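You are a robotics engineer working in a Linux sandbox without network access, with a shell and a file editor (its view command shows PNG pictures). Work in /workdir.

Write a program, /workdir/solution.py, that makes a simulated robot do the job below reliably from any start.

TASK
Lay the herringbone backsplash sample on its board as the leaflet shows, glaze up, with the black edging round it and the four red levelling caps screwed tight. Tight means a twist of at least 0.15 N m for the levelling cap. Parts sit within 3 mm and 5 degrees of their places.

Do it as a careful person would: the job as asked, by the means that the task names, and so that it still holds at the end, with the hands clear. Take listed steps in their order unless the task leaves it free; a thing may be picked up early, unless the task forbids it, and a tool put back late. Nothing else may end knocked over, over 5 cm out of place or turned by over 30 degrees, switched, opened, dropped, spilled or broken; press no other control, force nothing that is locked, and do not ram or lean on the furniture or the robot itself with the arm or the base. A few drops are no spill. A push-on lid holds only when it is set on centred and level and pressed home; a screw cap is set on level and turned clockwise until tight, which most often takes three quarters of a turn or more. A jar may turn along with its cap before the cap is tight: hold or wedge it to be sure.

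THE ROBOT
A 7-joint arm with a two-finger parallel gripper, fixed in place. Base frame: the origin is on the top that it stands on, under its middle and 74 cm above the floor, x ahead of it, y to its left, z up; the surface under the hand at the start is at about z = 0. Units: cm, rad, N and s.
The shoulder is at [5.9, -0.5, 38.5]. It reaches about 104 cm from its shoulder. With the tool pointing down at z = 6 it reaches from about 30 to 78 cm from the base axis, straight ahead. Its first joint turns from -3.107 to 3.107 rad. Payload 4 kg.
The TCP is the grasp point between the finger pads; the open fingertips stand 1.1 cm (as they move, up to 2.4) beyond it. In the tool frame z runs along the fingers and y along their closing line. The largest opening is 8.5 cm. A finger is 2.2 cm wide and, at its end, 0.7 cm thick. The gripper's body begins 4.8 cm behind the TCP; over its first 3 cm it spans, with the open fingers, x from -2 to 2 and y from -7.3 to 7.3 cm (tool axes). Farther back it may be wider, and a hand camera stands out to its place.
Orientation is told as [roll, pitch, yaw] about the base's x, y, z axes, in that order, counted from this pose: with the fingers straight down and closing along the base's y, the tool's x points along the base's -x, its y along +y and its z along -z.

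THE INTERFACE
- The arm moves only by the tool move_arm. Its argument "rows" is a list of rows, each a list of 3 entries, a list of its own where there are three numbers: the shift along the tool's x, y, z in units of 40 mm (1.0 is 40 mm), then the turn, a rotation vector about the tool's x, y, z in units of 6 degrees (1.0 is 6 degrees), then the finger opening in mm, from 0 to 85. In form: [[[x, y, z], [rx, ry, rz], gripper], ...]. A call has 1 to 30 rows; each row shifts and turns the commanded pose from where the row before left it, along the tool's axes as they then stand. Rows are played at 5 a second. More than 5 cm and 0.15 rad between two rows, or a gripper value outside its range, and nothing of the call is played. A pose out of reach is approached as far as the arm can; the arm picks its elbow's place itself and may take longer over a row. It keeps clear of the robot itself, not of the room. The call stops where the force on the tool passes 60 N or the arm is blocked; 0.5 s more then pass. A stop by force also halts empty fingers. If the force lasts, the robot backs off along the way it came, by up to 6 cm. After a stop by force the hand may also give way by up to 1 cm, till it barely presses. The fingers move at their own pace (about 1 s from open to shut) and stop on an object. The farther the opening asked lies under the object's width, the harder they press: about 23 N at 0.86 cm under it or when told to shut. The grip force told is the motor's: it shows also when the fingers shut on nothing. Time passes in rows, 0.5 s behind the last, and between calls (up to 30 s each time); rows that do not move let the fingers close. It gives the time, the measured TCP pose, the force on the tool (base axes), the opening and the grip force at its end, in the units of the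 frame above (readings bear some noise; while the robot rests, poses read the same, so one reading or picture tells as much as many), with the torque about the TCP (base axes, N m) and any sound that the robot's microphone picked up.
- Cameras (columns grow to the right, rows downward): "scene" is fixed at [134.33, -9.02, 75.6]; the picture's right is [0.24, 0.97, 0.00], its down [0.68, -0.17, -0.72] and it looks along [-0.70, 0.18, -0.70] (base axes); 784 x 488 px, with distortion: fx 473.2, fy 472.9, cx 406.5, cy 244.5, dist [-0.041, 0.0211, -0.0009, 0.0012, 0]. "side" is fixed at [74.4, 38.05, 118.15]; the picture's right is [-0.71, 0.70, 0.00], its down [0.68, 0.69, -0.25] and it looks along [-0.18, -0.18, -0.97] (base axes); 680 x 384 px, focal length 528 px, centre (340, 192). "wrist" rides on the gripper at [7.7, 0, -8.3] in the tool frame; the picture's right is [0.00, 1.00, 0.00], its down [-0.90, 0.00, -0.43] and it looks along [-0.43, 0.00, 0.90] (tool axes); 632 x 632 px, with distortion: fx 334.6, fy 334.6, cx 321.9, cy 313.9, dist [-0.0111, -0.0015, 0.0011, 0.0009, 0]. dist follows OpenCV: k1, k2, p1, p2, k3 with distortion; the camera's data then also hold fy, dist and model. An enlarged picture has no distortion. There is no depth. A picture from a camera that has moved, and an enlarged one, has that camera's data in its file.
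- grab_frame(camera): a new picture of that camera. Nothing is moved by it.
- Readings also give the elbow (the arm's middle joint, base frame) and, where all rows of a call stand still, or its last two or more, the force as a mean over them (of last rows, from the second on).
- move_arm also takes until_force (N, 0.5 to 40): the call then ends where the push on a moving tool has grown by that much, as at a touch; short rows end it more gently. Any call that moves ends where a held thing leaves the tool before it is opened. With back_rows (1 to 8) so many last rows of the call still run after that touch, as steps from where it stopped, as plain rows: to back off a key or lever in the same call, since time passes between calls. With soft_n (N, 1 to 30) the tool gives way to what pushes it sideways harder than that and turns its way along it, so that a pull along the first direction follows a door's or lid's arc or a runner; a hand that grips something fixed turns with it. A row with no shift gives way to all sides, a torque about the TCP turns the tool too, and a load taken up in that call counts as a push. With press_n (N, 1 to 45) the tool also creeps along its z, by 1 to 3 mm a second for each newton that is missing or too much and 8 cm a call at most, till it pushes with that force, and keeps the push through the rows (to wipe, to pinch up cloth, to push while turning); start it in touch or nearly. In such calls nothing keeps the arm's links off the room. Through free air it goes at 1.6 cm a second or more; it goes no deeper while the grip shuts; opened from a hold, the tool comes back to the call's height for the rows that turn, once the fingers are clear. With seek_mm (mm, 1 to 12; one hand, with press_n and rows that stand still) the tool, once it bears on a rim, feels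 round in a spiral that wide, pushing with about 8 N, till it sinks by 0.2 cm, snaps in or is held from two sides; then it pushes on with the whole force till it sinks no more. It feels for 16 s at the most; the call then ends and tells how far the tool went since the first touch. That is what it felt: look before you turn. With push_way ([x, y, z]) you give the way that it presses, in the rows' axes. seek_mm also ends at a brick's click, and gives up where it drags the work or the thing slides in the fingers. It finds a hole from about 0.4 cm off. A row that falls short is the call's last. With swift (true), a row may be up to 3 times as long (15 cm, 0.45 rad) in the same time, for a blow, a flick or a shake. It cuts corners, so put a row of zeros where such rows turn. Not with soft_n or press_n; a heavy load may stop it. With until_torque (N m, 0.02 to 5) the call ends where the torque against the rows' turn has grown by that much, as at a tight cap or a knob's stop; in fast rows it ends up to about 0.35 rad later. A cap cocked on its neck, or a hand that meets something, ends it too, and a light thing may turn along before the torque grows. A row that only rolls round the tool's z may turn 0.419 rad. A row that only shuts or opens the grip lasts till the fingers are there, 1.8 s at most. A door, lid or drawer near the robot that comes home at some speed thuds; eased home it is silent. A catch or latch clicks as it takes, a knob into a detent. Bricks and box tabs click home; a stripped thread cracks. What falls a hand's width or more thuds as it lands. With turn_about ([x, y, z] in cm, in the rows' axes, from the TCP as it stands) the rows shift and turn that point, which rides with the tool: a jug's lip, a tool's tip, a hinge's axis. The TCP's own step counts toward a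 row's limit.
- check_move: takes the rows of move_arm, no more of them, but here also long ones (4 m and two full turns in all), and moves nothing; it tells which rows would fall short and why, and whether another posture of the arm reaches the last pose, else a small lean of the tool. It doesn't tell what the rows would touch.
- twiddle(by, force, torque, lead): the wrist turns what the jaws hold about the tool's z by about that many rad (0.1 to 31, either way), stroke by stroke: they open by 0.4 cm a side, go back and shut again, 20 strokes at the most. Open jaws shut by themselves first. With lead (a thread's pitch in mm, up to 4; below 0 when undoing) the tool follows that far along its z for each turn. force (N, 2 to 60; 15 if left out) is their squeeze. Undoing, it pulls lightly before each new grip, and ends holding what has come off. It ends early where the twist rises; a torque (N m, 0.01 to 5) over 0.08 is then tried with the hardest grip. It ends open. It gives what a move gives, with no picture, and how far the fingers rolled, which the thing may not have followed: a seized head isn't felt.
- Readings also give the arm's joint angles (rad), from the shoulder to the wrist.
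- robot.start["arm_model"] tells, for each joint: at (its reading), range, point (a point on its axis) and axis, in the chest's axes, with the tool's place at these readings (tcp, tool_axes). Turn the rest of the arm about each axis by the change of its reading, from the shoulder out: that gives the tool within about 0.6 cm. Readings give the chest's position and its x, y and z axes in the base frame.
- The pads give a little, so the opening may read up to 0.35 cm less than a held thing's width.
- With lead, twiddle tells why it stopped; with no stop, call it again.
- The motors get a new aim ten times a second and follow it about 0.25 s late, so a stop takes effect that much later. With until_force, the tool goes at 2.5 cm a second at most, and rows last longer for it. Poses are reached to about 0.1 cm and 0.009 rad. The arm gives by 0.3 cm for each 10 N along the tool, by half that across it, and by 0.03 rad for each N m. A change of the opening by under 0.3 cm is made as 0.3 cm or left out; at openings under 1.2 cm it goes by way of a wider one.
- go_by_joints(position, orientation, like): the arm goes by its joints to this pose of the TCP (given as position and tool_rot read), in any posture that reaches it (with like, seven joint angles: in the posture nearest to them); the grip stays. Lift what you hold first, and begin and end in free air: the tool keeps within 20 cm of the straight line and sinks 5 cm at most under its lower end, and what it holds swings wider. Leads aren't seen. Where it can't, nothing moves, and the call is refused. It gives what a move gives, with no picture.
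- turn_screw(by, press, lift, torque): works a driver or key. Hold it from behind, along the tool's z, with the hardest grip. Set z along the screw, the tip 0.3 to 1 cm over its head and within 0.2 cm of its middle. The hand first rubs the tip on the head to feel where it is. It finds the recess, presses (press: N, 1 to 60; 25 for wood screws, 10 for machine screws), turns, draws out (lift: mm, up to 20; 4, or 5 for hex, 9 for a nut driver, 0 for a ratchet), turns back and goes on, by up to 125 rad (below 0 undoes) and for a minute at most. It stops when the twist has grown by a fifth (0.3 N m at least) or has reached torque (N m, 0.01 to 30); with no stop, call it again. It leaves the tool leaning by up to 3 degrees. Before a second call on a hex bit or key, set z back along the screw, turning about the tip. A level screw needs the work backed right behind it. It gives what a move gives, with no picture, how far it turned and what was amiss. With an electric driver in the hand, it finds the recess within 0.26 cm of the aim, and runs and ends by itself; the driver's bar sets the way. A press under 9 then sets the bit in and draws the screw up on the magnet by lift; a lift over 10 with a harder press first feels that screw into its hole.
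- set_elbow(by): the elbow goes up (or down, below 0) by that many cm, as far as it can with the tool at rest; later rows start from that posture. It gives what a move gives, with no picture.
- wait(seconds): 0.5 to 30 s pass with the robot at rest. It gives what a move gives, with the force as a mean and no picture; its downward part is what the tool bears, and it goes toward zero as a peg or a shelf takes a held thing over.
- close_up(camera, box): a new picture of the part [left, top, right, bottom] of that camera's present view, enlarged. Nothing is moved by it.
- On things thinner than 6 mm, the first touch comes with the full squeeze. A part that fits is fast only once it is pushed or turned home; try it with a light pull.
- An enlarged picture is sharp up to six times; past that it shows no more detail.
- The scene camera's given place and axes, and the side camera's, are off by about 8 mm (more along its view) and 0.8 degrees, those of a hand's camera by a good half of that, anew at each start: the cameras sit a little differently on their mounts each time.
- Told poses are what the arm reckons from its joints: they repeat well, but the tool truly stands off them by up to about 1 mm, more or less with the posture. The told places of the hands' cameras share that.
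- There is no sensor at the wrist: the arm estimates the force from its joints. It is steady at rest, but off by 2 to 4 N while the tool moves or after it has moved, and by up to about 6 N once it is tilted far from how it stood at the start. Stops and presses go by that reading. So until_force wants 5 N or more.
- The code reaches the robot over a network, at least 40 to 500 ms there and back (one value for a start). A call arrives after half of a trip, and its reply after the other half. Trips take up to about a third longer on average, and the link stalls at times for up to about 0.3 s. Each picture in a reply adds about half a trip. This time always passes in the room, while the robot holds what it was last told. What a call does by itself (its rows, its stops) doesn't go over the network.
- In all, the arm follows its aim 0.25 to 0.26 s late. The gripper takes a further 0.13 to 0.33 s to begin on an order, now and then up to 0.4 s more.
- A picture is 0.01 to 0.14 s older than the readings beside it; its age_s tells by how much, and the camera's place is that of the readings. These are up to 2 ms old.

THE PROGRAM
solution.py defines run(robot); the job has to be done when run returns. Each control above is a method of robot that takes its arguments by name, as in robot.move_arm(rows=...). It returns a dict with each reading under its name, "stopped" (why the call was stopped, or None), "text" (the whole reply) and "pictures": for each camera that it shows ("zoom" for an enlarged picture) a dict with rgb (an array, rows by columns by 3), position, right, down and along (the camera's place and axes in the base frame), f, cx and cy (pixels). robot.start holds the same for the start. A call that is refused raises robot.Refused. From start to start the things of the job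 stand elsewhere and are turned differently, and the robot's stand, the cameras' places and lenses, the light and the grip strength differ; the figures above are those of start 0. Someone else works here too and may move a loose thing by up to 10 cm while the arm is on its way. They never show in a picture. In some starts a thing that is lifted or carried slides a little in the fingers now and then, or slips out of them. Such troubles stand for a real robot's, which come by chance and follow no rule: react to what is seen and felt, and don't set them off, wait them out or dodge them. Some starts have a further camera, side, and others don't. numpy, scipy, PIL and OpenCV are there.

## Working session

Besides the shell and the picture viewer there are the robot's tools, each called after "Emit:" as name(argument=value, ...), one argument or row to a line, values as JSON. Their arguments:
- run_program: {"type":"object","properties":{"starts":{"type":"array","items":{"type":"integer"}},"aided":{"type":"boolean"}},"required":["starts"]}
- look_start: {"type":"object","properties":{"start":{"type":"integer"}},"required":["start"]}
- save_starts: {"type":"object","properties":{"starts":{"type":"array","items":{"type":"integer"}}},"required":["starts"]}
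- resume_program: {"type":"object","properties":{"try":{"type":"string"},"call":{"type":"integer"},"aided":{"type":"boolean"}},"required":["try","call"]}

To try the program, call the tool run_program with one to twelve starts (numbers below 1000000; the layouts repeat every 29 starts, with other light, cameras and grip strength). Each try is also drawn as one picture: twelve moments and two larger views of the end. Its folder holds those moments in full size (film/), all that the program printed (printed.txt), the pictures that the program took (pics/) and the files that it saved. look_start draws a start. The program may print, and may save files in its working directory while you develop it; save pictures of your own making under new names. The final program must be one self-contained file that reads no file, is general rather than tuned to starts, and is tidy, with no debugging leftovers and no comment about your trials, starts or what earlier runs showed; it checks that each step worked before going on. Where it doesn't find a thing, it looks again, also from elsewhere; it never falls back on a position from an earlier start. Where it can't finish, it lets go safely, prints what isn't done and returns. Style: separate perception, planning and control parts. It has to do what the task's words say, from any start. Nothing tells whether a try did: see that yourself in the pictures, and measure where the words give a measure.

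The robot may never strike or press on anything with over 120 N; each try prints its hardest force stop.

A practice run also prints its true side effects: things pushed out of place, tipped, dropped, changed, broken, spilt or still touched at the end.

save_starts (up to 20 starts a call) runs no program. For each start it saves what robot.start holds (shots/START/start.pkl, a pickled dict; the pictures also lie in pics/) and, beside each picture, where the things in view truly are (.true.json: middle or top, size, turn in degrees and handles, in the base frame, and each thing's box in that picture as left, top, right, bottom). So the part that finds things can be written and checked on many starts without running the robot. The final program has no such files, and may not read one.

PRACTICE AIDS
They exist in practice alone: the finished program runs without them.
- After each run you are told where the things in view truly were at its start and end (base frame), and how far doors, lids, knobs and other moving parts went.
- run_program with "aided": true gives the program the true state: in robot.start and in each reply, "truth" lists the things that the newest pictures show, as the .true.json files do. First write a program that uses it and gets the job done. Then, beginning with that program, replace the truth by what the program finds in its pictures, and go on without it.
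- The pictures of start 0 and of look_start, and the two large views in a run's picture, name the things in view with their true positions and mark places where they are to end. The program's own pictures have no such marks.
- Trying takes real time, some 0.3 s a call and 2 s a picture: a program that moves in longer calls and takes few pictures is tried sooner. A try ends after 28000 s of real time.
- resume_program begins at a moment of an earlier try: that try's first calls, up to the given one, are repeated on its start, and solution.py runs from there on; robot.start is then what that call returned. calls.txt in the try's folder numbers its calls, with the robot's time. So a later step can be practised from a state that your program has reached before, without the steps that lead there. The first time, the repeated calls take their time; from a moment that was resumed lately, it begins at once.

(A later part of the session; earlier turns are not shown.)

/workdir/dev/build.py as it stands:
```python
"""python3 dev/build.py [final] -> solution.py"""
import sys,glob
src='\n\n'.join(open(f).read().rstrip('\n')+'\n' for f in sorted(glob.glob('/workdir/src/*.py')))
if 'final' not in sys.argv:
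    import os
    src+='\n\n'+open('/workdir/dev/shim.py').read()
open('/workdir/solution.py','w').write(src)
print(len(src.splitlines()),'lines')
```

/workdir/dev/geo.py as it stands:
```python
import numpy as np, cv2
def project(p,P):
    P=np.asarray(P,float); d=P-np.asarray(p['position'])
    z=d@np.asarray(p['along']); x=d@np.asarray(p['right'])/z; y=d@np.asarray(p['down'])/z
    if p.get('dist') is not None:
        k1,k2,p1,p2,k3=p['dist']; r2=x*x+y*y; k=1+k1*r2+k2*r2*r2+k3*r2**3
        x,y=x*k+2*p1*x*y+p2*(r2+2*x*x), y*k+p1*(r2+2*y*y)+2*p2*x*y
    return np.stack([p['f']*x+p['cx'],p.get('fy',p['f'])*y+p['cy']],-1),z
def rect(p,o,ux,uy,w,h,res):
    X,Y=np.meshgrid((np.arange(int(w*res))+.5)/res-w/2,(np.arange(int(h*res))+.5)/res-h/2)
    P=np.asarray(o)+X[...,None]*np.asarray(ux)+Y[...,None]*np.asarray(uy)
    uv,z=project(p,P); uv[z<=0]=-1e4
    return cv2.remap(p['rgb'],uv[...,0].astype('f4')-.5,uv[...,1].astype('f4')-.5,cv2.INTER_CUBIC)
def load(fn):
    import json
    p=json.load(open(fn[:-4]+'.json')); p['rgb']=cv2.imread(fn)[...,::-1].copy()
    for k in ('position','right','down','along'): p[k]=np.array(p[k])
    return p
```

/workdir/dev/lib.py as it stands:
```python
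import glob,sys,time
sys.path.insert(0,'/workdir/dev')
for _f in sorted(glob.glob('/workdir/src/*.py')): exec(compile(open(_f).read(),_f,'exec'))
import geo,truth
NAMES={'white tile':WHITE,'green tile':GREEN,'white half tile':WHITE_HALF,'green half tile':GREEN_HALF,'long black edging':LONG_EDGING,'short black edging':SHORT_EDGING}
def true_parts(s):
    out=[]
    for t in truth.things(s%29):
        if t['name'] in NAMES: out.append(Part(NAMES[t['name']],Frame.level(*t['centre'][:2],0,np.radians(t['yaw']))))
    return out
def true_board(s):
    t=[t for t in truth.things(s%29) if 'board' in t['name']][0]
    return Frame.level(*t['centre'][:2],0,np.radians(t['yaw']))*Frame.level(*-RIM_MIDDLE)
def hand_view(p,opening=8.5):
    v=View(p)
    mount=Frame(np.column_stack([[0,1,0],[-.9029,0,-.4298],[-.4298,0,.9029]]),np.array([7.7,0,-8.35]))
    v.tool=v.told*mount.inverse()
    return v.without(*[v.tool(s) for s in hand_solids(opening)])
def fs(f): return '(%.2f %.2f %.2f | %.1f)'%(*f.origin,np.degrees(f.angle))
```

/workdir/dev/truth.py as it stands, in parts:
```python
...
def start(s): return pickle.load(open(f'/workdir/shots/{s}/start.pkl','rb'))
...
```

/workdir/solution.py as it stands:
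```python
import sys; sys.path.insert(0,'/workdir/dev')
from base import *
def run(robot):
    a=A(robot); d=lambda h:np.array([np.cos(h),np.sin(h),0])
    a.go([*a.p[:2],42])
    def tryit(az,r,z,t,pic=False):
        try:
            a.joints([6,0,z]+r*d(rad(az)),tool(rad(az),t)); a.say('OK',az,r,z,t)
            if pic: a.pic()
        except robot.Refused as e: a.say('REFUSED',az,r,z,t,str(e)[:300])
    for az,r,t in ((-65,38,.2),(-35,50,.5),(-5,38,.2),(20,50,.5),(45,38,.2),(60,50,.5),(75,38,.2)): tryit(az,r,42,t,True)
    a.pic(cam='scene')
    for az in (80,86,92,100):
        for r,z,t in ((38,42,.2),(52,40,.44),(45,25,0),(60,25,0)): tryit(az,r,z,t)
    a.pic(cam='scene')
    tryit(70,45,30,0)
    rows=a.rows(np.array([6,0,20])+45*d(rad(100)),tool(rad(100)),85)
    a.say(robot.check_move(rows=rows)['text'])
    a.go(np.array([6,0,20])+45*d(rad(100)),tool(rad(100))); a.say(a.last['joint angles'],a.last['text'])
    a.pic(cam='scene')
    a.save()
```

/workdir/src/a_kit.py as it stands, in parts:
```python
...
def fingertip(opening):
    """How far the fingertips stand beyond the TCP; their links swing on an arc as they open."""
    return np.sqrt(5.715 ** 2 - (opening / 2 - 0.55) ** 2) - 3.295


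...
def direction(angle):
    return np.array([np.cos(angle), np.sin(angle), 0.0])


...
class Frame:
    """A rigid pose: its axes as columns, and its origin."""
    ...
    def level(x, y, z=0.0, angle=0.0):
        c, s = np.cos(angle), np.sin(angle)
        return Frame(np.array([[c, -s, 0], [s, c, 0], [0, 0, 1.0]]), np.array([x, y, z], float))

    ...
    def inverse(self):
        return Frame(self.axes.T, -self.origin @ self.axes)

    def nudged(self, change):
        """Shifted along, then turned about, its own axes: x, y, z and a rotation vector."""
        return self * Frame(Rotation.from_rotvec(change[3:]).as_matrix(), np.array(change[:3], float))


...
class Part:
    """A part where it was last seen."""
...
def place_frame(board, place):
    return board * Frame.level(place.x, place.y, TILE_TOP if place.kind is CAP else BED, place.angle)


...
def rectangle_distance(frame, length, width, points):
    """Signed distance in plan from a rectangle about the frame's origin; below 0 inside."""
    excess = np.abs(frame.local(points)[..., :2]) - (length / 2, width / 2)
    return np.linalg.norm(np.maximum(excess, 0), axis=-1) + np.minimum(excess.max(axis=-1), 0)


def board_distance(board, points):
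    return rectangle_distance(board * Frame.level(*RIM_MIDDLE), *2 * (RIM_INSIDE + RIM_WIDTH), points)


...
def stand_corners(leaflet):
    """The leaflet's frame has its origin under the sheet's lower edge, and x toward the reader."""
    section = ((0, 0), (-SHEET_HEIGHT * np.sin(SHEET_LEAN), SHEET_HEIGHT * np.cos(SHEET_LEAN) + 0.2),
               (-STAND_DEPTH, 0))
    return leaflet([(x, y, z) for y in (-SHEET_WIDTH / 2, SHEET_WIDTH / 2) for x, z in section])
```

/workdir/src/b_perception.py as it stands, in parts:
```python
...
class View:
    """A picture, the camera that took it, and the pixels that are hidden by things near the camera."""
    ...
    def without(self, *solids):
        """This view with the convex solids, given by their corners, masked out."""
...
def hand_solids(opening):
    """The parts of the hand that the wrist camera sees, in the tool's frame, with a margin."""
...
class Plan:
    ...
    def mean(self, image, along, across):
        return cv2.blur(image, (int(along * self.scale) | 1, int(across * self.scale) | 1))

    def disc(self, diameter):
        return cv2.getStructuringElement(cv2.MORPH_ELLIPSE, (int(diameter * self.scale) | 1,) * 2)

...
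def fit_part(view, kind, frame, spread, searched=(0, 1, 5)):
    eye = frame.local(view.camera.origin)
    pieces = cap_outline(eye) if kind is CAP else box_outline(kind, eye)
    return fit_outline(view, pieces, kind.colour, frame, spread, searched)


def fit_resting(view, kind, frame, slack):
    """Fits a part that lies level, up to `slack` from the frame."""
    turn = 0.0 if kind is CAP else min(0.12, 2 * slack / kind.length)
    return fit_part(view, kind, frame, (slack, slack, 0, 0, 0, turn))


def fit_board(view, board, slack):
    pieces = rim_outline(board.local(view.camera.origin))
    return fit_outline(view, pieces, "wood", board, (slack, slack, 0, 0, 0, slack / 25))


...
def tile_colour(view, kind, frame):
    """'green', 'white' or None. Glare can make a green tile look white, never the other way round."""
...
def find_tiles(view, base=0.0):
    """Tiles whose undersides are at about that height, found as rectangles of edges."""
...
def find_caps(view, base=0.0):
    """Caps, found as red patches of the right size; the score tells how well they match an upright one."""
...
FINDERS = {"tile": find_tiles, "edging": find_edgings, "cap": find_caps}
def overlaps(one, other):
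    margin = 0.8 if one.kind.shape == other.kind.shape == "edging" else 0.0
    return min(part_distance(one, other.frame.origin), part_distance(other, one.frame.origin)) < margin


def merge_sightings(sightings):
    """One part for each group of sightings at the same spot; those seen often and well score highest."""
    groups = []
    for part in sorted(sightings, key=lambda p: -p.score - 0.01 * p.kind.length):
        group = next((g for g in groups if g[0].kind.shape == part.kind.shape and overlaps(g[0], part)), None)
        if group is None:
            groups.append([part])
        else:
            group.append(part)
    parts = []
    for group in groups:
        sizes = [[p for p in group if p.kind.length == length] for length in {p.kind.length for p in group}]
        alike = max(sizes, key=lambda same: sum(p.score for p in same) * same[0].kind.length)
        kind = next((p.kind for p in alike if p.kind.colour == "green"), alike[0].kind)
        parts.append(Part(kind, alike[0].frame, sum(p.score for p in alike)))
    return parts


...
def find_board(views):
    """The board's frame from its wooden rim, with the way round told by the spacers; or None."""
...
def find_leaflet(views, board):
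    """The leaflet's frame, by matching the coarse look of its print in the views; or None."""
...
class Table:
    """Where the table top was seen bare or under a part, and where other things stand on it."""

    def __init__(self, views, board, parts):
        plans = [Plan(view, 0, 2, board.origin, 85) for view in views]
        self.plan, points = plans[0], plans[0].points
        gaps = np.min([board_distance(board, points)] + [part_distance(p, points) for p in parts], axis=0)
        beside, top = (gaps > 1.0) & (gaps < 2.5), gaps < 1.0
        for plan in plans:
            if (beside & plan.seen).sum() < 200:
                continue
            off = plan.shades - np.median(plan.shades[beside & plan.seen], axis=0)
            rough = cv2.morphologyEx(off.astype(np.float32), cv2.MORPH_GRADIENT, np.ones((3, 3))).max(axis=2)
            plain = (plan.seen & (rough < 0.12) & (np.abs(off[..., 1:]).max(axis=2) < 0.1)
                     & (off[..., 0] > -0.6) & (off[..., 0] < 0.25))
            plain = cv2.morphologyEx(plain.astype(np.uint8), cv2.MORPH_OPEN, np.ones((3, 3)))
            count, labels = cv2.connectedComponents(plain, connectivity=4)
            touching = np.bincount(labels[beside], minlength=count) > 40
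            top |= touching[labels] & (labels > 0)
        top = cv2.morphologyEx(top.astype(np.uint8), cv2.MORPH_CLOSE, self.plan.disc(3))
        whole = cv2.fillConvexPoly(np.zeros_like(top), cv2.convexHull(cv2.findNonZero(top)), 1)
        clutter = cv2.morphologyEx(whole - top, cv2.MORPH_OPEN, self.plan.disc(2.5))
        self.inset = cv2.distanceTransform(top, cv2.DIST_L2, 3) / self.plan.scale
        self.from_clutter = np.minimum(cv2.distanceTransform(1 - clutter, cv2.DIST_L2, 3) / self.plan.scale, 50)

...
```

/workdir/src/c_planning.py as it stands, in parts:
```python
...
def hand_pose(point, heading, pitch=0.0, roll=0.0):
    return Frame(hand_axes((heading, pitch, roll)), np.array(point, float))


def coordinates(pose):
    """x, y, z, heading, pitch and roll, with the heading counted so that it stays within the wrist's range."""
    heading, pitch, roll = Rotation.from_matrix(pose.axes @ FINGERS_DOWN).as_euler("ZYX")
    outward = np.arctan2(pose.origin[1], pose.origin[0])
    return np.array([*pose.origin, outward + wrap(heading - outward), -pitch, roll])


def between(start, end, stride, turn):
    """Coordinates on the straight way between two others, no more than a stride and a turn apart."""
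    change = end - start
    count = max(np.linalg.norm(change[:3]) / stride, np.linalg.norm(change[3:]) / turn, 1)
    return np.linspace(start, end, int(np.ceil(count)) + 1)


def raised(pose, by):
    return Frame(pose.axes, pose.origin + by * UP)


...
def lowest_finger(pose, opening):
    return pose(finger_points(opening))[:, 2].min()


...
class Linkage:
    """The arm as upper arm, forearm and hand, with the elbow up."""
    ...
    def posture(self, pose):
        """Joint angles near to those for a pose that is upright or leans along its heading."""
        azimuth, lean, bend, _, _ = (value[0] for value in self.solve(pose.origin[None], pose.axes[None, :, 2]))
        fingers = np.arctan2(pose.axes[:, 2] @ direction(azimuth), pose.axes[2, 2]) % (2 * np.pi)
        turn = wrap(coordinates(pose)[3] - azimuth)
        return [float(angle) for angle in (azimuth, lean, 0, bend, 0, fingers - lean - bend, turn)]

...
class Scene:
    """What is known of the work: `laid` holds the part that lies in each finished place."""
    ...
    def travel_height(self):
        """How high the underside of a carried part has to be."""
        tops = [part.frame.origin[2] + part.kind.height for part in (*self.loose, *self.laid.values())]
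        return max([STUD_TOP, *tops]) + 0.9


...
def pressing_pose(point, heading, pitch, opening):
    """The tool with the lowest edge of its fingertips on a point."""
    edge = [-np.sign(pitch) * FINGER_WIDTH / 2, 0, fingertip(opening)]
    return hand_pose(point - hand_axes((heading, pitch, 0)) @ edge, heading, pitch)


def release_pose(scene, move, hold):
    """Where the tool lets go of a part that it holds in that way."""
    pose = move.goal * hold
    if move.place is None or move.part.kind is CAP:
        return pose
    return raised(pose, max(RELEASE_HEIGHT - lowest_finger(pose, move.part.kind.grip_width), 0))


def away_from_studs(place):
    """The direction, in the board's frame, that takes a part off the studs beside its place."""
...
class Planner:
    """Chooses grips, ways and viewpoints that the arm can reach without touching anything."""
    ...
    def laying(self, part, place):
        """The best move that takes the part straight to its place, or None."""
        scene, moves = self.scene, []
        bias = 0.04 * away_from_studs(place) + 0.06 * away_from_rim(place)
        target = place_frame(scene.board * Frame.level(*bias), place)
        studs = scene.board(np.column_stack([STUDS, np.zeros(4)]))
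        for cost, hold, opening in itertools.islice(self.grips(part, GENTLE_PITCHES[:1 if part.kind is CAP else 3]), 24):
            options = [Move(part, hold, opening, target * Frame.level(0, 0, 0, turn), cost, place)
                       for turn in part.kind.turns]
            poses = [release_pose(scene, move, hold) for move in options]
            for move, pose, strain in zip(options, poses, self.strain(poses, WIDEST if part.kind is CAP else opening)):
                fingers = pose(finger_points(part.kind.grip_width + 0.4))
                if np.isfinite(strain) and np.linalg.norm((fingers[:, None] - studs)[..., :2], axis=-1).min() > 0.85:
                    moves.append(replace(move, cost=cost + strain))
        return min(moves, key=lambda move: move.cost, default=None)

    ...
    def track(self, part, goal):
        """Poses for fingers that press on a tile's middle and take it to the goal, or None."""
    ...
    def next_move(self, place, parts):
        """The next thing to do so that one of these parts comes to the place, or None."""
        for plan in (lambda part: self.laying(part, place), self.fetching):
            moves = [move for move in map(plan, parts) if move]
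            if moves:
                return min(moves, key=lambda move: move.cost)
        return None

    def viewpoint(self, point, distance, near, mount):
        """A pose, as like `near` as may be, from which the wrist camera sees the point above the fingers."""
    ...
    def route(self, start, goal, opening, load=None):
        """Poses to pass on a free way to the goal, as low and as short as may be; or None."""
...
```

View /workdir/dev/m1.png

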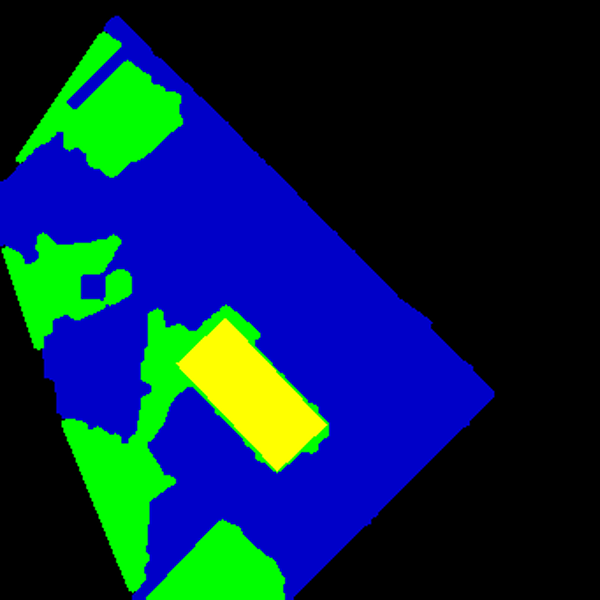

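```bash
cd /workdir; python3 - <<'EOF'
import re
p='src/b_perception.py'; s=open(p).read()
s=s.replace("def __init__(self, views, board, parts):","def __init__(self, views, board, leaflet, parts):")
s=s.replace("(off[..., 0] > -0.6)","(off[..., 0] > -0.45)")
s=s.replace("""        clutter = cv2.morphologyEx(whole - top, cv2.MORPH_OPEN, self.plan.disc(2.5))
""","""        stand = rectangle_distance(leaflet * Frame.level(-STAND_DEPTH / 2, 0), STAND_DEPTH, SHEET_WIDTH, points)
        clutter = cv2.morphologyEx((whole - top) * (stand > 6), cv2.MORPH_OPEN, self.plan.disc(2.5))
""")
s=s.replace('''def merge_sightings(''','''def find_parts(views, board, shapes=FINDERS):
    """The parts that lie on the table round the board."""
    sightings = [part for shape in shapes for view in views for part in FINDERS[shape](view)]
    return merge_sightings([part for part in sightings if 0.5 < board_distance(board, part.frame.origin) < 65])


def merge_sightings(''')
open(p,'w').write(s)

p='src/c_planning.py'; s=open(p).read()
s=s.replace('''    pose = move.goal * hold
    if move.place''','''    pose = move.goal * hold
    if move.place''')
s=s.replace("def release_pose(scene, move, hold):",'''def squared(hold):
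    """The hold once the closing pads have rolled the part square to them."""
    heading, pitch, roll = coordinates(hold)[3:]
    return hold.nudged([0, 0, fingertip(0), -roll, 0, 0]).nudged([0, 0, -fingertip(0), 0, 0, 0])


def release_pose(move, hold):''').replace("heading, pitch, roll = coordinates(hold)[3:]\n    return hold.nudged([0, 0, fingertip(0), -roll","return hold.nudged([0, 0, fingertip(0), -coordinates(hold)[5]")
s=s.replace("poses = [release_pose(scene, move, hold) for move in options]","poses = [release_pose(move, squared(hold)) for move in options]")
open(p,'w').write(s)
EOF
cat > src/d_control.py <<'EOF'
# ======================================================================================================
# Control
# ======================================================================================================

TOUCH = 6.0
PRESS = 7.0
TIGHTENING = 0.3  # N m


class Hindered(Exception):
    """A step did not go as planned; the message tells how."""


class Arm:
    """The robot's arm, hand and cameras.

    Rows count from the commanded pose, so `aim` keeps track of it. Each wrist picture sets it afresh,
    which makes the moves that follow relative to what that picture shows.
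    """
    UNTURNED = np.diag([-1.0, 1.0, -1.0])

    def __init__(self, robot):
        self.robot, self.reading = robot, robot.start
        self.opening = WIDEST
        self.camera_error = np.zeros(6)
        self.mount, self.offset, self._mountings = None, np.zeros(3), []
        self._learn_mount(View(robot.start["pictures"]["wrist"]))
        self.aim = self.pose

    @property
    def pose(self):
        axes = Rotation.from_euler("xyz", self.reading["tool_rot"]).as_matrix() @ self.UNTURNED
        return Frame(axes, self.reading["position"] + self.offset)

    @property
    def width(self):
        return self.reading["gripper_width"]

    def _do(self, control, **arguments):
        try:
            reply = getattr(self.robot, control)(**arguments)
        except self.robot.Refused as refusal:
            raise Hindered(f"{control} was refused: {refusal}") from None
        if "position" in reply:
            self.reading = reply
        return reply

    def _learn_mount(self, view):
        """The told camera's place on the tool, and the offset between the told places of the two."""
        self._mountings.append((self.pose.axes, view.told.axes, view.told.origin - self.reading["position"]))
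        tools, cameras, shifts = (np.array(column) for column in zip(*self._mountings))
        matrix = np.vstack([np.hstack([tool, np.eye(3)[:, :2]]) for tool in tools] + [0.3 * np.eye(5)[3:]])
        solution = np.linalg.lstsq(matrix, np.append(shifts, [0, 0]), rcond=None)[0]
        turn = Rotation.from_matrix(tools.transpose(0, 2, 1) @ cameras).mean()
        self.mount, self.offset = Frame(turn.as_matrix(), solution[:3]), np.append(solution[3:], 0)

    def look(self):
        """A wrist picture with the hand masked out."""
        view = View(self._do("grab_frame", camera="wrist")["pictures"]["wrist"])
        self._learn_mount(view)
        view.camera = view.told.nudged(self.camera_error)
        self.aim = view.tool = view.told * self.mount.inverse()
        return view.without(*map(view.tool, hand_solids(self.width)))

    def look_from_room(self):
        return View(self._do("grab_frame", camera="scene")["pictures"]["scene"])

    def _play(self, poses, stride, turn, **options):
        """Goes through the poses on straight ways. Gives the reason if it was stopped."""
        stops = [coordinates(pose) for pose in (self.aim, *poses)]
        way = np.vstack([stops[0], *(between(a, b, stride, turn)[1:] for a, b in zip(stops, stops[1:]))])
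        frames = [hand_pose(row[:3], *row[3:]) for row in way]
        steps = [before.inverse() * after for before, after in zip(frames, frames[1:])]
        rows = [[(step.origin / 4).tolist(), (Rotation.from_matrix(step.axes).as_rotvec() / np.radians(6)).tolist(),
                 self.opening * 10] for step in steps]
        for first in range(0, len(rows), 30):
            stopped = self._do("move_arm", rows=rows[first:first + 30], **options)["stopped"]
            if stopped:
                self.aim = self.pose
                return stopped
        self.aim = poses[-1]
        return None

    def move(self, *poses, stride=4.0):
        stopped = self._play(poses, stride, 0.13)
        miss = self.aim.inverse() * self.pose
        if not stopped and (np.linalg.norm(miss.origin) > 0.8 or Rotation.from_matrix(miss.axes).magnitude() > 0.06):
            stopped, self.aim = "it fell short", self.pose
        if stopped:
            raise Hindered(f"a move was stopped: {stopped}")

    def feel(self, *poses, stride=0.5):
        """Moves slowly and stops at a touch. Tells whether there was one."""
        return self._play(poses, stride, 0.05, until_force=TOUCH) is not None

    def drag(self, *poses, stride=0.8):
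        """Moves while pressing downward on what the fingertips touch."""
        stopped = self._play(poses, stride, 0.04, press_n=PRESS, push_way=(-UP @ self.aim.axes).tolist())
        self.aim = self.pose
        if stopped:
            raise Hindered(f"a slide was stopped: {stopped}")

    def rise(self, height):
        """Straight up till the fingertips, open or shut, are at least that high."""
        missing = height - min(lowest_finger(self.aim, 0), lowest_finger(self.aim, self.width))
        if missing > 0.05:
            self.move(raised(self.aim, missing), stride=2.0)

    def swing(self, pose, posture):
        """Goes to a pose by the joints, so that the arm takes up that posture."""
        turn = Rotation.from_matrix(pose.axes @ self.UNTURNED).as_euler("xyz")
        stopped = self._do("go_by_joints", position=(pose.origin - self.offset).tolist(), orientation=turn.tolist(),
                           like=posture)["stopped"]
        self.aim = self.pose
        if stopped:
            raise Hindered(f"a move was stopped: {stopped}")

    def raise_elbow(self):
        if abs(self.reading["joint angles"][2]) > 0.4:
            self._do("set_elbow", by=20)
            self.aim = self.pose

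    def set_fingers(self, opening):
        if abs(opening - self.opening) > 0.05:
            self.opening = float(np.clip(opening, 0, WIDEST))
            self._do("move_arm", rows=[[[0, 0, 0], [0, 0, 0], self.opening * 10]])

    def grip(self, kind):
        self.set_fingers(kind.grip_width - 1.5)

    def holds(self, kind):
        return -0.45 < self.width - kind.grip_width < 0.3

    def twist(self):
        """The torque that the tool bears about the vertical, read at rest."""
        return self._do("wait", seconds=0.6)["moment"][2]

    def screw_down(self):
        """Turns the cap between the fingers clockwise till it resists. Tells whether it did."""
        for _ in range(4):
            reply = self._do("twiddle", by=4 * np.pi, torque=TIGHTENING, lead=CAP_LEAD_MM)
            self.aim, self.opening = self.pose, self.width
            if "rose" in (reply["stopped"] or ""):
                return True
        return False

    def try_twist(self):
        """Turns the cap on with a firm grip. Gives the twist that it bore and how far it gave."""
        self.grip(CAP)
        before = self.pose
        self._play([self.aim.nudged([0, 0, 0, 0, 0, 0.4])], 1.0, 0.02, until_torque=TIGHTENING)
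        gripped, turned = self.twist(), Rotation.from_matrix(before.axes.T @ self.pose.axes).magnitude()
        self.set_fingers(CAP.grip_width + 1.4)
        return gripped - self.twist(), turned
EOF
cat > src/e_job.py <<'EOF'
# ======================================================================================================
# The job
# ======================================================================================================

SURVEY_HEIGHT = 42.0
SURVEY = ((-65, 38, 0.2), (-40, 50, 0.5), (-20, 38, 0.2), (0, 50, 0.5), (15, 38, 0.2), (35, 50, 0.5),
          (50, 38, 0.2), (65, 50, 0.5), (75, 38, 0.2))  # azimuth in degrees, radius, pitch
ATTEMPTS = 14


class Job:
    def __init__(self, robot):
        self.arm, self.linkage = Arm(robot), Linkage(robot.start)
        self.scene = self.planner = None

    # ----------------------------------------------------------------------------------- looking round

    def sweep(self, shift=0.0):
        """Wrist views from high up, near and far in turn, all round the arm's front."""
        arm, views = self.arm, []
        poses = [hand_pose(self.linkage.shoulder * [1, 1, 0] + radius * direction(azimuth) + SURVEY_HEIGHT * UP,
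                           azimuth, pitch)
                 for degrees, radius, pitch in SURVEY for azimuth in [np.radians(degrees - shift)]]
        if self.scene is None:
            arm.move(raised(arm.aim, SURVEY_HEIGHT - arm.aim.origin[2]))
        for pose in poses[::-1] if arm.aim.origin[1] > 0 else poses:
            try:
                if self.scene:
                    self.travel(pose)
                else:
                    arm.swing(pose, self.linkage.posture(pose))
            except Hindered:
                continue
            views.append(arm.look())
        return views

    def survey(self):
        """Finds the board and the leaflet, calibrates the wrist camera on the board, and finds the parts."""
        views = []
        for shift in (0, 8, 16):
            views += self.sweep(shift)
            room = self.arm.look_from_room()
            board = find_board(views) or find_board([room])
            leaflet = board and find_leaflet([*views, room], board)
            if leaflet:
                break
        else:
            raise Hindered("the board and its leaflet were not found")
        self.scene = Scene(board, leaflet)
        self.planner = Planner(self.linkage, self.scene)
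        self.calibrate(views)
        self.scene.leaflet = find_leaflet(views, self.scene.board) or leaflet
        self.take_stock(views)

    def calibrate(self, overviews):
        arm, scene = self.arm, self.scene
        outward = np.arctan2(scene.board.origin[1], scene.board.origin[0])
        for lift in (0, 3, 6):
            views = []
            for turn, height in ((0, 20), (1.3, 15), (-1.3, 10)):
                near = hand_pose(scene.board.origin, outward + turn)
                views.append(self.look_at(scene.board.origin, height + lift + 9, near))
            board = find_board(views[:1]) or scene.board
            error, board, agreeing = calibrate(views, board)
            if agreeing >= 35:
                arm.camera_error, scene.board = error, board
                for view in overviews:
                    view.camera = view.told.nudged(error)
                return
        raise Hindered("the spacers on the board could not be made out")

    def take_stock(self, views):
        scene = self.scene
        views = [view.without(stand_corners(scene.leaflet)) for view in views]
        found = sorted(find_parts(views, scene.board), key=lambda part: -part.score)
        scene.loose = [part for index, part in enumerate(found)
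                       if sum(other.kind is part.kind for other in found[:index]) < self.wanted(part.kind)
                       or part.score > 1.7]
        scene.table = Table(views, scene.board, scene.leaflet, scene.loose)

    def wanted(self, kind):
        return sum(place.kind is kind and place not in self.scene.laid for place in PLACES)

    def travel(self, goal, load=None):
        way = self.planner.route(self.arm.aim, goal, self.arm.width, load)
        if way is None:
            raise Hindered("no free way was found")
        self.arm.move(*way, stride=3.0 if load else 4.5)

    def look_at(self, point, distance, near):
        pose = self.planner.viewpoint(point, distance, near, self.arm.mount)
        if pose is None:
            raise Hindered("no viewpoint was found")
        self.arm.rise(self.scene.travel_height())
        self.travel(pose)
        self.arm.raise_elbow()
        self.arm.set_fingers(WIDEST)
        return self.arm.look().without(stand_corners(self.scene.leaflet))

    def look_at_part(self, part, near, stretch=1.0):
        return self.look_at(part.frame(UP * part.kind.height), stretch * max(20, 1.2 * part.kind.length), near)

    def confirm(self, part, near):
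        """Measures a loose part from close by, and its neighbours. Tells whether it was where it was last seen."""
        view = self.look_at_part(part, near)
        self.update(view)
        if part in self.scene.loose:
            return True
        self.update(self.look_at_part(part, near, 1.8))
        return False

    def update(self, view):
        """Brings the loose parts in line with a view."""
        scene = self.scene
        for part in list(scene.loose):
            fit = fit_resting(view, part.kind, part.frame, 1.0)
            fit = fit_resting(view, part.kind, fit.frame, 0.2)
            if fit.sighted > 0.75 and fit.support > 0.55:
                part.frame = fit.frame
                if part.kind.colour == "white" and tile_colour(view, part.kind, part.frame) == "green":
                    part.kind = GREEN if part.kind is WHITE else GREEN_HALF
            elif fit.sighted > 0.9:
                scene.loose.remove(part)
        shapes = {place.kind.shape for place in PLACES
                  if sum(part.kind is place.kind for part in scene.loose) < self.wanted(place.kind)}
        for part in find_parts([view], scene.board, sorted(shapes)):
            if not any(overlaps(part, known) for known in scene.loose):
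                scene.loose.append(part)

    # ------------------------------------------------------------------------------------ moving parts

    def slide(self, move):
        arm, first = self.arm, move.track[0]
        self.travel(raised(first, self.scene.travel_height() - move.part.kind.height))
        arm.set_fingers(move.opening)
        if not arm.feel(raised(first, -0.6)) or abs(arm.pose.origin[2] - first.origin[2]) > 0.5:
            raise Hindered("the fingers did not come down on the tile")
        sag = arm.aim.origin[2] - first.origin[2]
        move.part.frame = move.goal
        arm.drag(*(raised(pose, sag) for pose in move.track[1:]))

    def pick(self, move):
        arm, kind, pose = self.arm, move.part.kind, move.first_pose
        above = raised(pose, self.scene.travel_height() - move.part.frame.origin[2])
        self.travel(above)
        arm.set_fingers(move.opening)
        if arm.feel(pose) and arm.pose.origin[2] > pose.origin[2] + 0.15:
            raise Hindered("the fingers met something beside the part")
        arm.grip(kind)
        if not arm.holds(kind):
            arm.set_fingers(move.opening)
            raise Hindered("the fingers did not close on the part")
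        self.scene.loose.remove(move.part)
        arm.move(above, stride=1.2)

    def hold_in(self, view, kind, hold):
        """The tool in the held part's frame, as the view shows it."""
        expected = view.tool * hold.inverse()
        lengthwise = 0 if kind.shape == "edging" else 1
        fit = fit_part(view, kind, expected, (0.3 * lengthwise, 0.03, 0.02, 0.002, 0.004, 0.003), (0,))
        loose = fit_part(view, kind, expected, (1.5 * lengthwise, 0.1, 0.4, 0.02, 0.2, 0.02), (0, 2, 4))
        if loose.support > max(fit.support + 0.2, 0.6):
            fit = loose
        return fit.frame.inverse() * view.tool if fit.support > 0.5 else hold

    def carry(self, move):
        """Picks the part up, brings it over its goal and sets it down there."""
        arm, scene, kind, hold = self.arm, self.scene, move.part.kind, squared(move.hold)
        self.pick(move)
        dodge = 0.3 * scene.board.axes @ away_from_studs(move.place) if move.place and kind is not CAP else np.zeros(3)

        def over_goal(underside):
            pose = move.goal * hold
            return Frame(pose.axes, pose.origin + dodge + (underside - move.goal.origin[2]) * UP)

        self.travel(over_goal(scene.travel_height()), (kind, hold.inverse()))
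        hold = self.hold_in(arm.look(), kind, hold)
        if not arm.holds(kind):
            raise Hindered("the part slipped out")
        pose = release_pose(move, hold)
        arm.move(over_goal(scene.travel_height() - 0.3))
        if move.place and kind is CAP:
            self.screw(move, pose)
        else:
            if move.place:
                arm.feel(over_goal(3.5), raised(pose, 0.6), pose, stride=0.35)
            else:
                arm.feel(raised(pose, 0.05))
            arm.set_fingers(kind.grip_width + 0.8)
        part = Part(kind, move.goal)
        if move.place is None:
            scene.loose.append(part)
        else:
            self.seat(part, move.place)

    def screw(self, move, pose):
        arm = self.arm
        arm.feel(pose, stride=0.25)
        if not arm.screw_down():
            raise Hindered("the cap did not come tight")
        arm.try_twist()

    # ---------------------------------------------------------------------------------------- checking

    def rise_of(self, part, place, heading):
        """How far the part's top stands above where it should be, by a light touch on it."""
        arm, kind = self.arm, part.kind
        opening, worst = 2.4 if kind.shape == "tile" else 0.0, 0.0
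        top = place_frame(self.scene.board, place).origin[2] + kind.height
        for along in (-0.33, 0.33) if kind.shape == "edging" else (0,):
            point = part.frame([along * kind.length, 0, 0]) * [1, 1, 0] + top * UP
            pose = pressing_pose(point, heading, 0, opening)
            self.travel(raised(pose, self.scene.travel_height() - top))
            arm.set_fingers(opening)
            arm.feel(raised(pose, 1.0), raised(pose, -0.5), stride=0.3)
            worst = max(worst, arm.pose.origin[2] - pose.origin[2], key=abs)
            arm.rise(self.scene.travel_height())
        return worst

    def seat(self, part, place):
        arm, scene = self.arm, self.scene
        near = arm.aim
        view = self.look_at_part(part, near)
        fit = fit_board(view, scene.board, 0.2)
        fit = fit_resting(view, part.kind, part.frame, 0.6)
        part.frame = fit.frame
        self.rise_of(part, place, coordinates(near)[3])
        scene.laid[place] = part

    # ------------------------------------------------------------------------------------- the steps

    def lay(self, place):
        """Brings a part to the place. Each attempt looks, plans and acts once."""
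        scene, measured, trouble = self.scene, [], "no part was found for it"
        for _ in range(ATTEMPTS):
            try:
                move = self.planner.next_move(place, [part for part in scene.loose if part.kind is place.kind])
                if move is None:
                    self.take_stock(self.sweep())
                elif move.part not in measured:
                    if self.confirm(move.part, move.first_pose):
                        measured.append(move.part)
                else:
                    measured = []
                    self.slide(move) if move.track else self.carry(move)
            except Hindered as hindrance:
                trouble = str(hindrance)
            if place in scene.laid:
                return
        raise Hindered(trouble)


def run(robot):
    job = Job(robot)
    job.survey()
    for place in PLACES:
        job.lay(place)
    job.arm.rise(20)
EOF
cat > dev/shim.py <<'EOF'
# ---- dev shim
import time as _t, os as _os, pickle as _pk, sys as _sys
_log=open('log.txt','w'); _n=[0]; _depth=[0]; _truth=[None]
def _f(v):
    if isinstance(v,Frame):
        if v.axes[2,2]<0:
            c=coordinates(v); return '<%.2f %.2f %.2f h%.2f p%.2f r%.2f>'%tuple(c)
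        return '(%.2f %.2f %.2f|%.1f%s)'%(*v.origin,np.degrees(v.angle),' lean%.3f'%v.lean if v.lean>.002 else '')
    if isinstance(v,Part): return v.kind.name+_f(v.frame)
    if isinstance(v,Kind): return v.name
    if isinstance(v,Fit): return 'Fit%s s%.2f/%.2f'%(_f(v.frame),v.support,v.sighted)
    if isinstance(v,Move): return '%s %s hold%s o%.1f -> %s c%.1f'%('SLIDE' if v.track else 'LAY' if v.place else 'SHIFT',_f(v.part),_f(v.hold),v.opening,_f(v.goal),v.cost)
    if isinstance(v,View): return 'view%s'%getattr(v,'n','')
    if isinstance(v,(float,np.floating)): return '%.3f'%v
    if isinstance(v,np.ndarray): return str(v.round(3).tolist()) if v.size<10 else 'arr'
    if isinstance(v,(list,tuple)): return '['+', '.join(map(_f,v))+']' if len(v)<8 else '[%d]'%len(v)
    if isinstance(v,(Job,Arm,Planner)): return ''
    return str(v)[:150]
def _say(*a): print(' '*_depth[0]+' '.join(a),file=_log,flush=True)
def _wrap(owner,name,args=True,enter=True,only=None):
    g=globals(); fn=g[name] if owner is None else getattr(owner,name)
    def w(*a,**k):
        if only and _sys._getframe(1).f_code.co_name not in only: return fn(*a,**k)
        txt=name+' '+(' '.join(map(_f,a)) if args else '')
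        if enter: _say('>',txt)
        _depth[0]+=1; t=_t.process_time()
        try: r=fn(*a,**k)
        except Hindered as e:
            _depth[0]-=1; _say('!',name,str(e)[:200]); raise
        _depth[0]-=1; t=_t.process_time()-t
        if r is not None or not enter: _say('=',name if enter else txt,'->',_f(r),'[%.1fs]'%t if t>1 else '')
        return r
    if owner is None: g[name]=w
    else: setattr(owner,name,w)
_do0=Arm._do
def _do(self,control,**k):
    _n[0]+=1; r=_do0(self,control,**k)
    if 'truth' in r and r.get('pictures'):
        tr=r['truth']; tr=tr['things'] if isinstance(tr,dict) else tr
        near=[t for t in tr if np.linalg.norm(np.array(t['centre'][:2])-self.pose.origin[:2])<9]
        _say('  truth',*['%s %s y%s t%s;'%(t['name'],t['centre'],t['yaw'],t.get('tilt')) for t in near])
    if control=='grab_frame': _say('#%d pic %s w%.2f'%(_n[0],k['camera'],self.width))
    else: _say('#%d'%_n[0],control[:5],'t%.0f'%r['time'],_f(self.pose),'F%s'%r['contact_force'],'M%.2f w%.2f'%(r['moment'][2],r['gripper_width']),'q3 %.2f q7 %.2f'%(r['joint angles'][2],r['joint angles'][6]),(r.get('stopped') or '')[:110],str(r.get('sound') or r.get('sounds') or ''))
    if control!='grab_frame' and (control!='move_arm' or r.get('stopped')): print('#%d'%_n[0],r['text'],file=_texts,flush=True)
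    return r
Arm._do=_do; _texts=open('texts.txt','w')
_look0=Arm.look
def _look(self):
    v=_look0(self); v.n=_n[0]; return v
Arm.look=_look
for _m in [m for m in vars(Job) if m[0]!='_' and m not in ('wanted','travel','look_at','look_at_part')]: _wrap(Job,_m,args=_m not in ('take_stock','calibrate'))
_wrap(Planner,'next_move',args=False,enter=False); _wrap(Arm,'try_twist',enter=False)
for _m in ('find_board','find_leaflet','calibrate'): _wrap(None,_m,args=False,enter=False)
_jobs=[m for m in vars(Job) if m!='update']
for _m in ('fit_part','fit_board','fit_resting'): _wrap(None,_m,enter=False,only=_jobs)
_ts=Job.take_stock
def _take(self,views):
    _ts(self,views)
    for p in self.scene.loose: _say('   ',_f(p),'%.2f'%p.score)
    _pk.dump(dict(board=vars(self.scene.board),leaflet=vars(self.scene.leaflet),loose=[(p.kind.name,vars(p.frame)) for p in self.scene.loose],error=self.arm.camera_error,views=[v.n for v in views]),open('stock%d.pkl'%_n[0],'wb'))
Job.take_stock=_take
_up=Job.update
def _update(self,view):
    before={p:(p.kind,p.frame) for p in self.scene.loose}; _up(self,view)
    for p in self.scene.loose:
        if p not in before: _say('   new',_f(p),'%.2f'%p.score)
        elif np.linalg.norm(p.frame.origin-before[p][1].origin)>.3 or p.kind is not before[p][0]: _say('   moved',_f(before[p][1]),_f(p))
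    for p in before:
        if p not in self.scene.loose: _say('   gone',_f(p))
Job.update=_update
if _os.path.exists('/workdir/dev/extra.py'): exec(open('/workdir/dev/extra.py').read())
EOF
cat > dev/t5.py <<'EOF'
from lib import *
import pickle
L=pickle.load(open('leafs.pkl','rb'))
def scene_of(s):
    st=truth.start(s); b=true_board(s); l=L[s][2]; l=Frame.level(l[0],l[1],0,l[2])
    T=true_parts(s)
    for p in T:
        if p.kind.shape=='edging': p.frame=p.frame*Frame.level(0,0,0,QUARTER)
    caps=[]; views=[]
    for c in ('side','scene'):
        v=View(st['pictures'][c]).without(stand_corners(l)); views.append(v)
        S=[p for p in find_tiles(v)]; d=[min((q.frame.origin-p.frame.origin for q in T),key=np.linalg.norm) for p in S]
        d=np.median([x for x in d if np.linalg.norm(x)<3.5] or [np.zeros(3)],axis=0)
        for p in find_caps(v):
            p.frame=Frame.level(*(p.frame.origin+d))
            if board_distance(b,p.frame.origin)<50 and all(np.linalg.norm(p.frame.origin-q.frame.origin)>3.5 for q in caps): caps.append(p)
    sc=Scene(b,l,None,T+caps[:4]); sc.table=Table(views,b,l,sc.loose); sc.table.from_clutter[:]=50
    return st,sc
def simulate(s,st,sc):
    pl=Planner(Linkage(st),sc); log=[]; t0=time.time(); mount=Frame(np.column_stack([[0,1,0],[-.9029,0,-.4298],[-.4298,0,.9029]]),np.array([7.7,0,-8.35]))
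    at=None
    for place in PLACES:
        for k in range(8):
            parts=[p for p in sc.loose if p.kind is place.kind]
            if not parts: log.append('?'); break
            m=pl.next_move(place,parts)
            if m is None: log.append('FAIL(%s %s)'%(place.kind.name,[fs(p.frame) for p in parts])); break
            vp=pl.viewpoint(m.part.frame(UP*m.part.kind.height),max(20,1.2*m.part.kind.length),m.first_pose,mount)
            if vp is None: log.append('NOVIEW')
            else:
                if at is not None and pl.route(at,vp,6) is None: log.append('NOROUTE0')
                if pl.route(vp,raised(m.first_pose,5),8.5) is None: log.append('NOROUTE1')
            if m.track: log.append('S%.0f'%np.linalg.norm(m.goal.origin-m.part.frame.origin)+('b' if m.part.kind is not place.kind else '')); m.part.frame=m.goal; at=raised(m.track[-1],4); continue
            h=squared(m.hold); at=raised(m.goal*h,5.1-m.goal.origin[2])
            w=pl.route(raised(m.first_pose,5.1),at,m.part.kind.grip_width,(m.part.kind,h.inverse()))
            tag='NOROUTE2' if w is None else '' if len(w)==1 else '^' if max(p.origin[2] for p in w)>at.origin[2]+4 else '~'
            m.part.frame=m.goal
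            c=coordinates(m.hold)
            if m.place: sc.loose.remove(m.part); sc.laid[place]=m.part; log.append('.'+tag+('p' if abs(c[4])+abs(c[5])>.01 else '')); break
            log.append('M(%s %.2f)'%(m.part.kind.name,c[4])+tag)
    print(s,' '.join(log),'%.0fs'%(time.time()-t0),flush=True)
if __name__=='__main__':
    for s in map(int,sys.argv[1:]): simulate(s,*scene_of(s))
EOF
cd dev; (python3 t5.py $(seq 0 14) > a.txt 2>&1 &  python3 t5.py $(seq 15 28) > b.txt 2>&1; wait); cat a.txt b.txt | cut -c1-300
```

```text
0 . S10 . . S14 . S20 . . . .~ . . S8 . . . . . . . . M(levelling cap -0.40) . 6s
1 . S10 . . S14 . S24 . . . . . .~ S8 . . . . . . . . M(levelling cap -0.10) . 6s
2 . .p . S12 . S14 . . . . . .~ . .p . . . . . . ? 4s
3 . .p . S19 . S21 . . . . . . S12 . . . . . . . . M(levelling cap -0.25) . 3s
4 . S8 . . S18 . S13 . . . . . . S8 . . . . . . . . ? 6s
5 . . . . S12 . . .~ . . . . . . . . . . . . 4s
6 . . . .p S10 . . . . . .~ S3 . . . . . . . . . 4s
7 .p S13 . . S29 . M(green tile -0.00) S10 . . . . . . .NOROUTE2 . . . . . . . . 7s
8 . . . . . S34 . . . . .p S2 .~ . . . . . . . . 3s
9 . S11 . . S15 . S17 . . . . . . . . . . . . . . . 4s
10 .p M(white tile 0.55)~ .~ . M(white tile 0.82)~ .NOROUTE2 M(green tile -0.00)~ S22 . . .~ . . . S12 . . . . . . . . . 10s
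11 . S9 . . S13 . S21 . . . . . . .p . . . . . . . . 4s
12 . . . . . . . . . . . . .~ . . . . M(levelling cap 0.10) . M(levelling cap -0.25) . 4s
13 . . . . . . . . . . . . . . . . . . . 2s
14 . .p . S17 . S22 . . . . . . S16 . . . . . . . . M(levelling cap -0.25) . 3s
15 . S12 . . S24 . S24 . . . . . . S8 . . . . . . . . . 4s
16 . .p . S10 . S19 . . . . . . S3 . . . . . . . . . 3s
17 . S9 . . S14 . S26 . . . . . . .~ . . . . . . . . 5s
18 . S10 . . S10 . S20 . . .~ . . . . . . . . . . . M(levelling cap -0.10) . 6s
19 . . . . S16 . . . . . .~ . . . . . . . . . 4s
20 . S14 . . S21 . FAIL(white tile ['(101.80 -8.70 0.00 | 127.0)']) . .~ . . . S18 . . . . . . . . M(levelling cap -0.10) . 26s
21 . . . . S9 . . . . . .~ S15 . .~ . . . . . . . 6s
22 . .p . S28 . M(white tile 0.82)~ .~ . . . . . S10 . .~ . . . . . . . 6s
23 . . . . S9 . . . . . .~ . . . . . . . . . 3s
24 . . . S11 . M(white tile 0.25) . . . . . . .~ . . . . . . . M(levelling cap -0.25) . 7s
25 . M(white tile 0.40) . . M(white tile 0.82)~ .~ M(green tile -0.00) S12 . . . . . .~ . . . . . . . . . 8s
26 . . . . . . .~ . . . . . .NOROUTE2 . .p . . . M(levelling cap 0.10) . 4s
27 . . . . . . .~ . . . . . . . . . . . . 4s
28 . S12 . . S18 . S20 . . . . . .~ S8 . . . . . . . . M(levelling cap -0.25) . 5s
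```

```bash
cd /workdir; python3 dev/build.py
```

```text
1722 lines
```

Emit:
run_program(
  starts=[0],
  aided=true,
)

```text
start 0: the program crashed; ended at 995 s after 499 calls; force stops 0; side effects: none; picture: runs/012_start0/film.png
truly, at the start (base frame, cm): tile sample board middle [53.0, 16.8, 2.1], turned 139.0 degrees; white half tile middle [42.7, 46.8, 0.5], turned -48.0 degrees; white tile middle [84.6, 12.1, 0.5], turned -37.0 degrees; white tile middle [94.7, -3.3, 0.5], turned -30.0 degrees; white tile middle [75.7, 4.0, 0.5], turned 119.0 degrees; white tile middle [86.8, -7.9, 0.5], turned 136.0 degrees; white half tile middle [35.4, 32.6, 0.5], turned -53.0 degrees; green tile middle [69.4, -3.2, 0.5], turned 145.0 degrees; green half tile middle [35.1, 42.9, 0.5], turned -54.0 degrees; green tile middle [82.7, -14.8, 0.5], turned 143.0 degrees; green tile middle [63.9, -11.5, 0.5], turned 145.0 degrees; green half tile middle [26.8, 21.4, 0.5], turned 145.0 degrees; green tile middle [64.6, -26.6, 0.5], turned 125.0 degrees; short black edging middle [29.6, 45.3, 0.8], turned 132.0 degrees; short black edging middle [25.4, 49.6, 0.8], turned 135.0 degrees; long black edging middle [10.3, 44.3, 0.8], turned -58.0 degrees
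truly, at the end (base frame, cm): tile sample board middle [48.5, 29.6, 2.4], turned 152.0 degrees; white half tile middle [52.7, 37.7, 2.5], turned -28.0 degrees; white tile middle [46.6, 37.7, 2.5], turned 63.0 degrees; white tile middle [39.4, 35.5, 2.4], turned 62.0 degrees; white tile middle [58.5, 25.5, 2.4], turned -117.0 degrees; white tile middle [51.3, 23.2, 2.3], turned -118.0 degrees; white half tile middle [45.2, 23.3, 2.2], turned -27.0 degrees; green tile middle [52.6, 31.6, 2.4], turned 153.0 degrees; green half tile middle [43.1, 42.6, 2.5], turned -27.0 degrees; green tile middle [38.0, 27.1, 2.2], turned 152.0 degrees; green tile middle [45.3, 29.3, 2.3], turned 153.0 degrees; green half tile middle [54.9, 18.3, 2.2], turned 153.0 degrees; green tile middle [59.9, 33.9, 2.5], turned 152.0 degrees; short black edging middle [61.7, 23.6, 2.6], turned 152.0 degrees; short black edging middle [36.0, 37.0, 2.6], turned 152.0 degrees; long black edging middle [43.5, 20.1, 2.4], turned -118.0 degrees
Traceback (most recent call last):
  File "solution.py", line 1648, in run
    job.lay(place)
    ~~~~~~~^^^^^^^
  File "solution.py", line 1678, in w
    try: r=fn(*a,**k)
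           ~~^^^^^^^^
  File "solution.py", line 1641, in lay
    raise Hindered(trouble)
<run_path>.Hindered: the fingers met something beside the part
```

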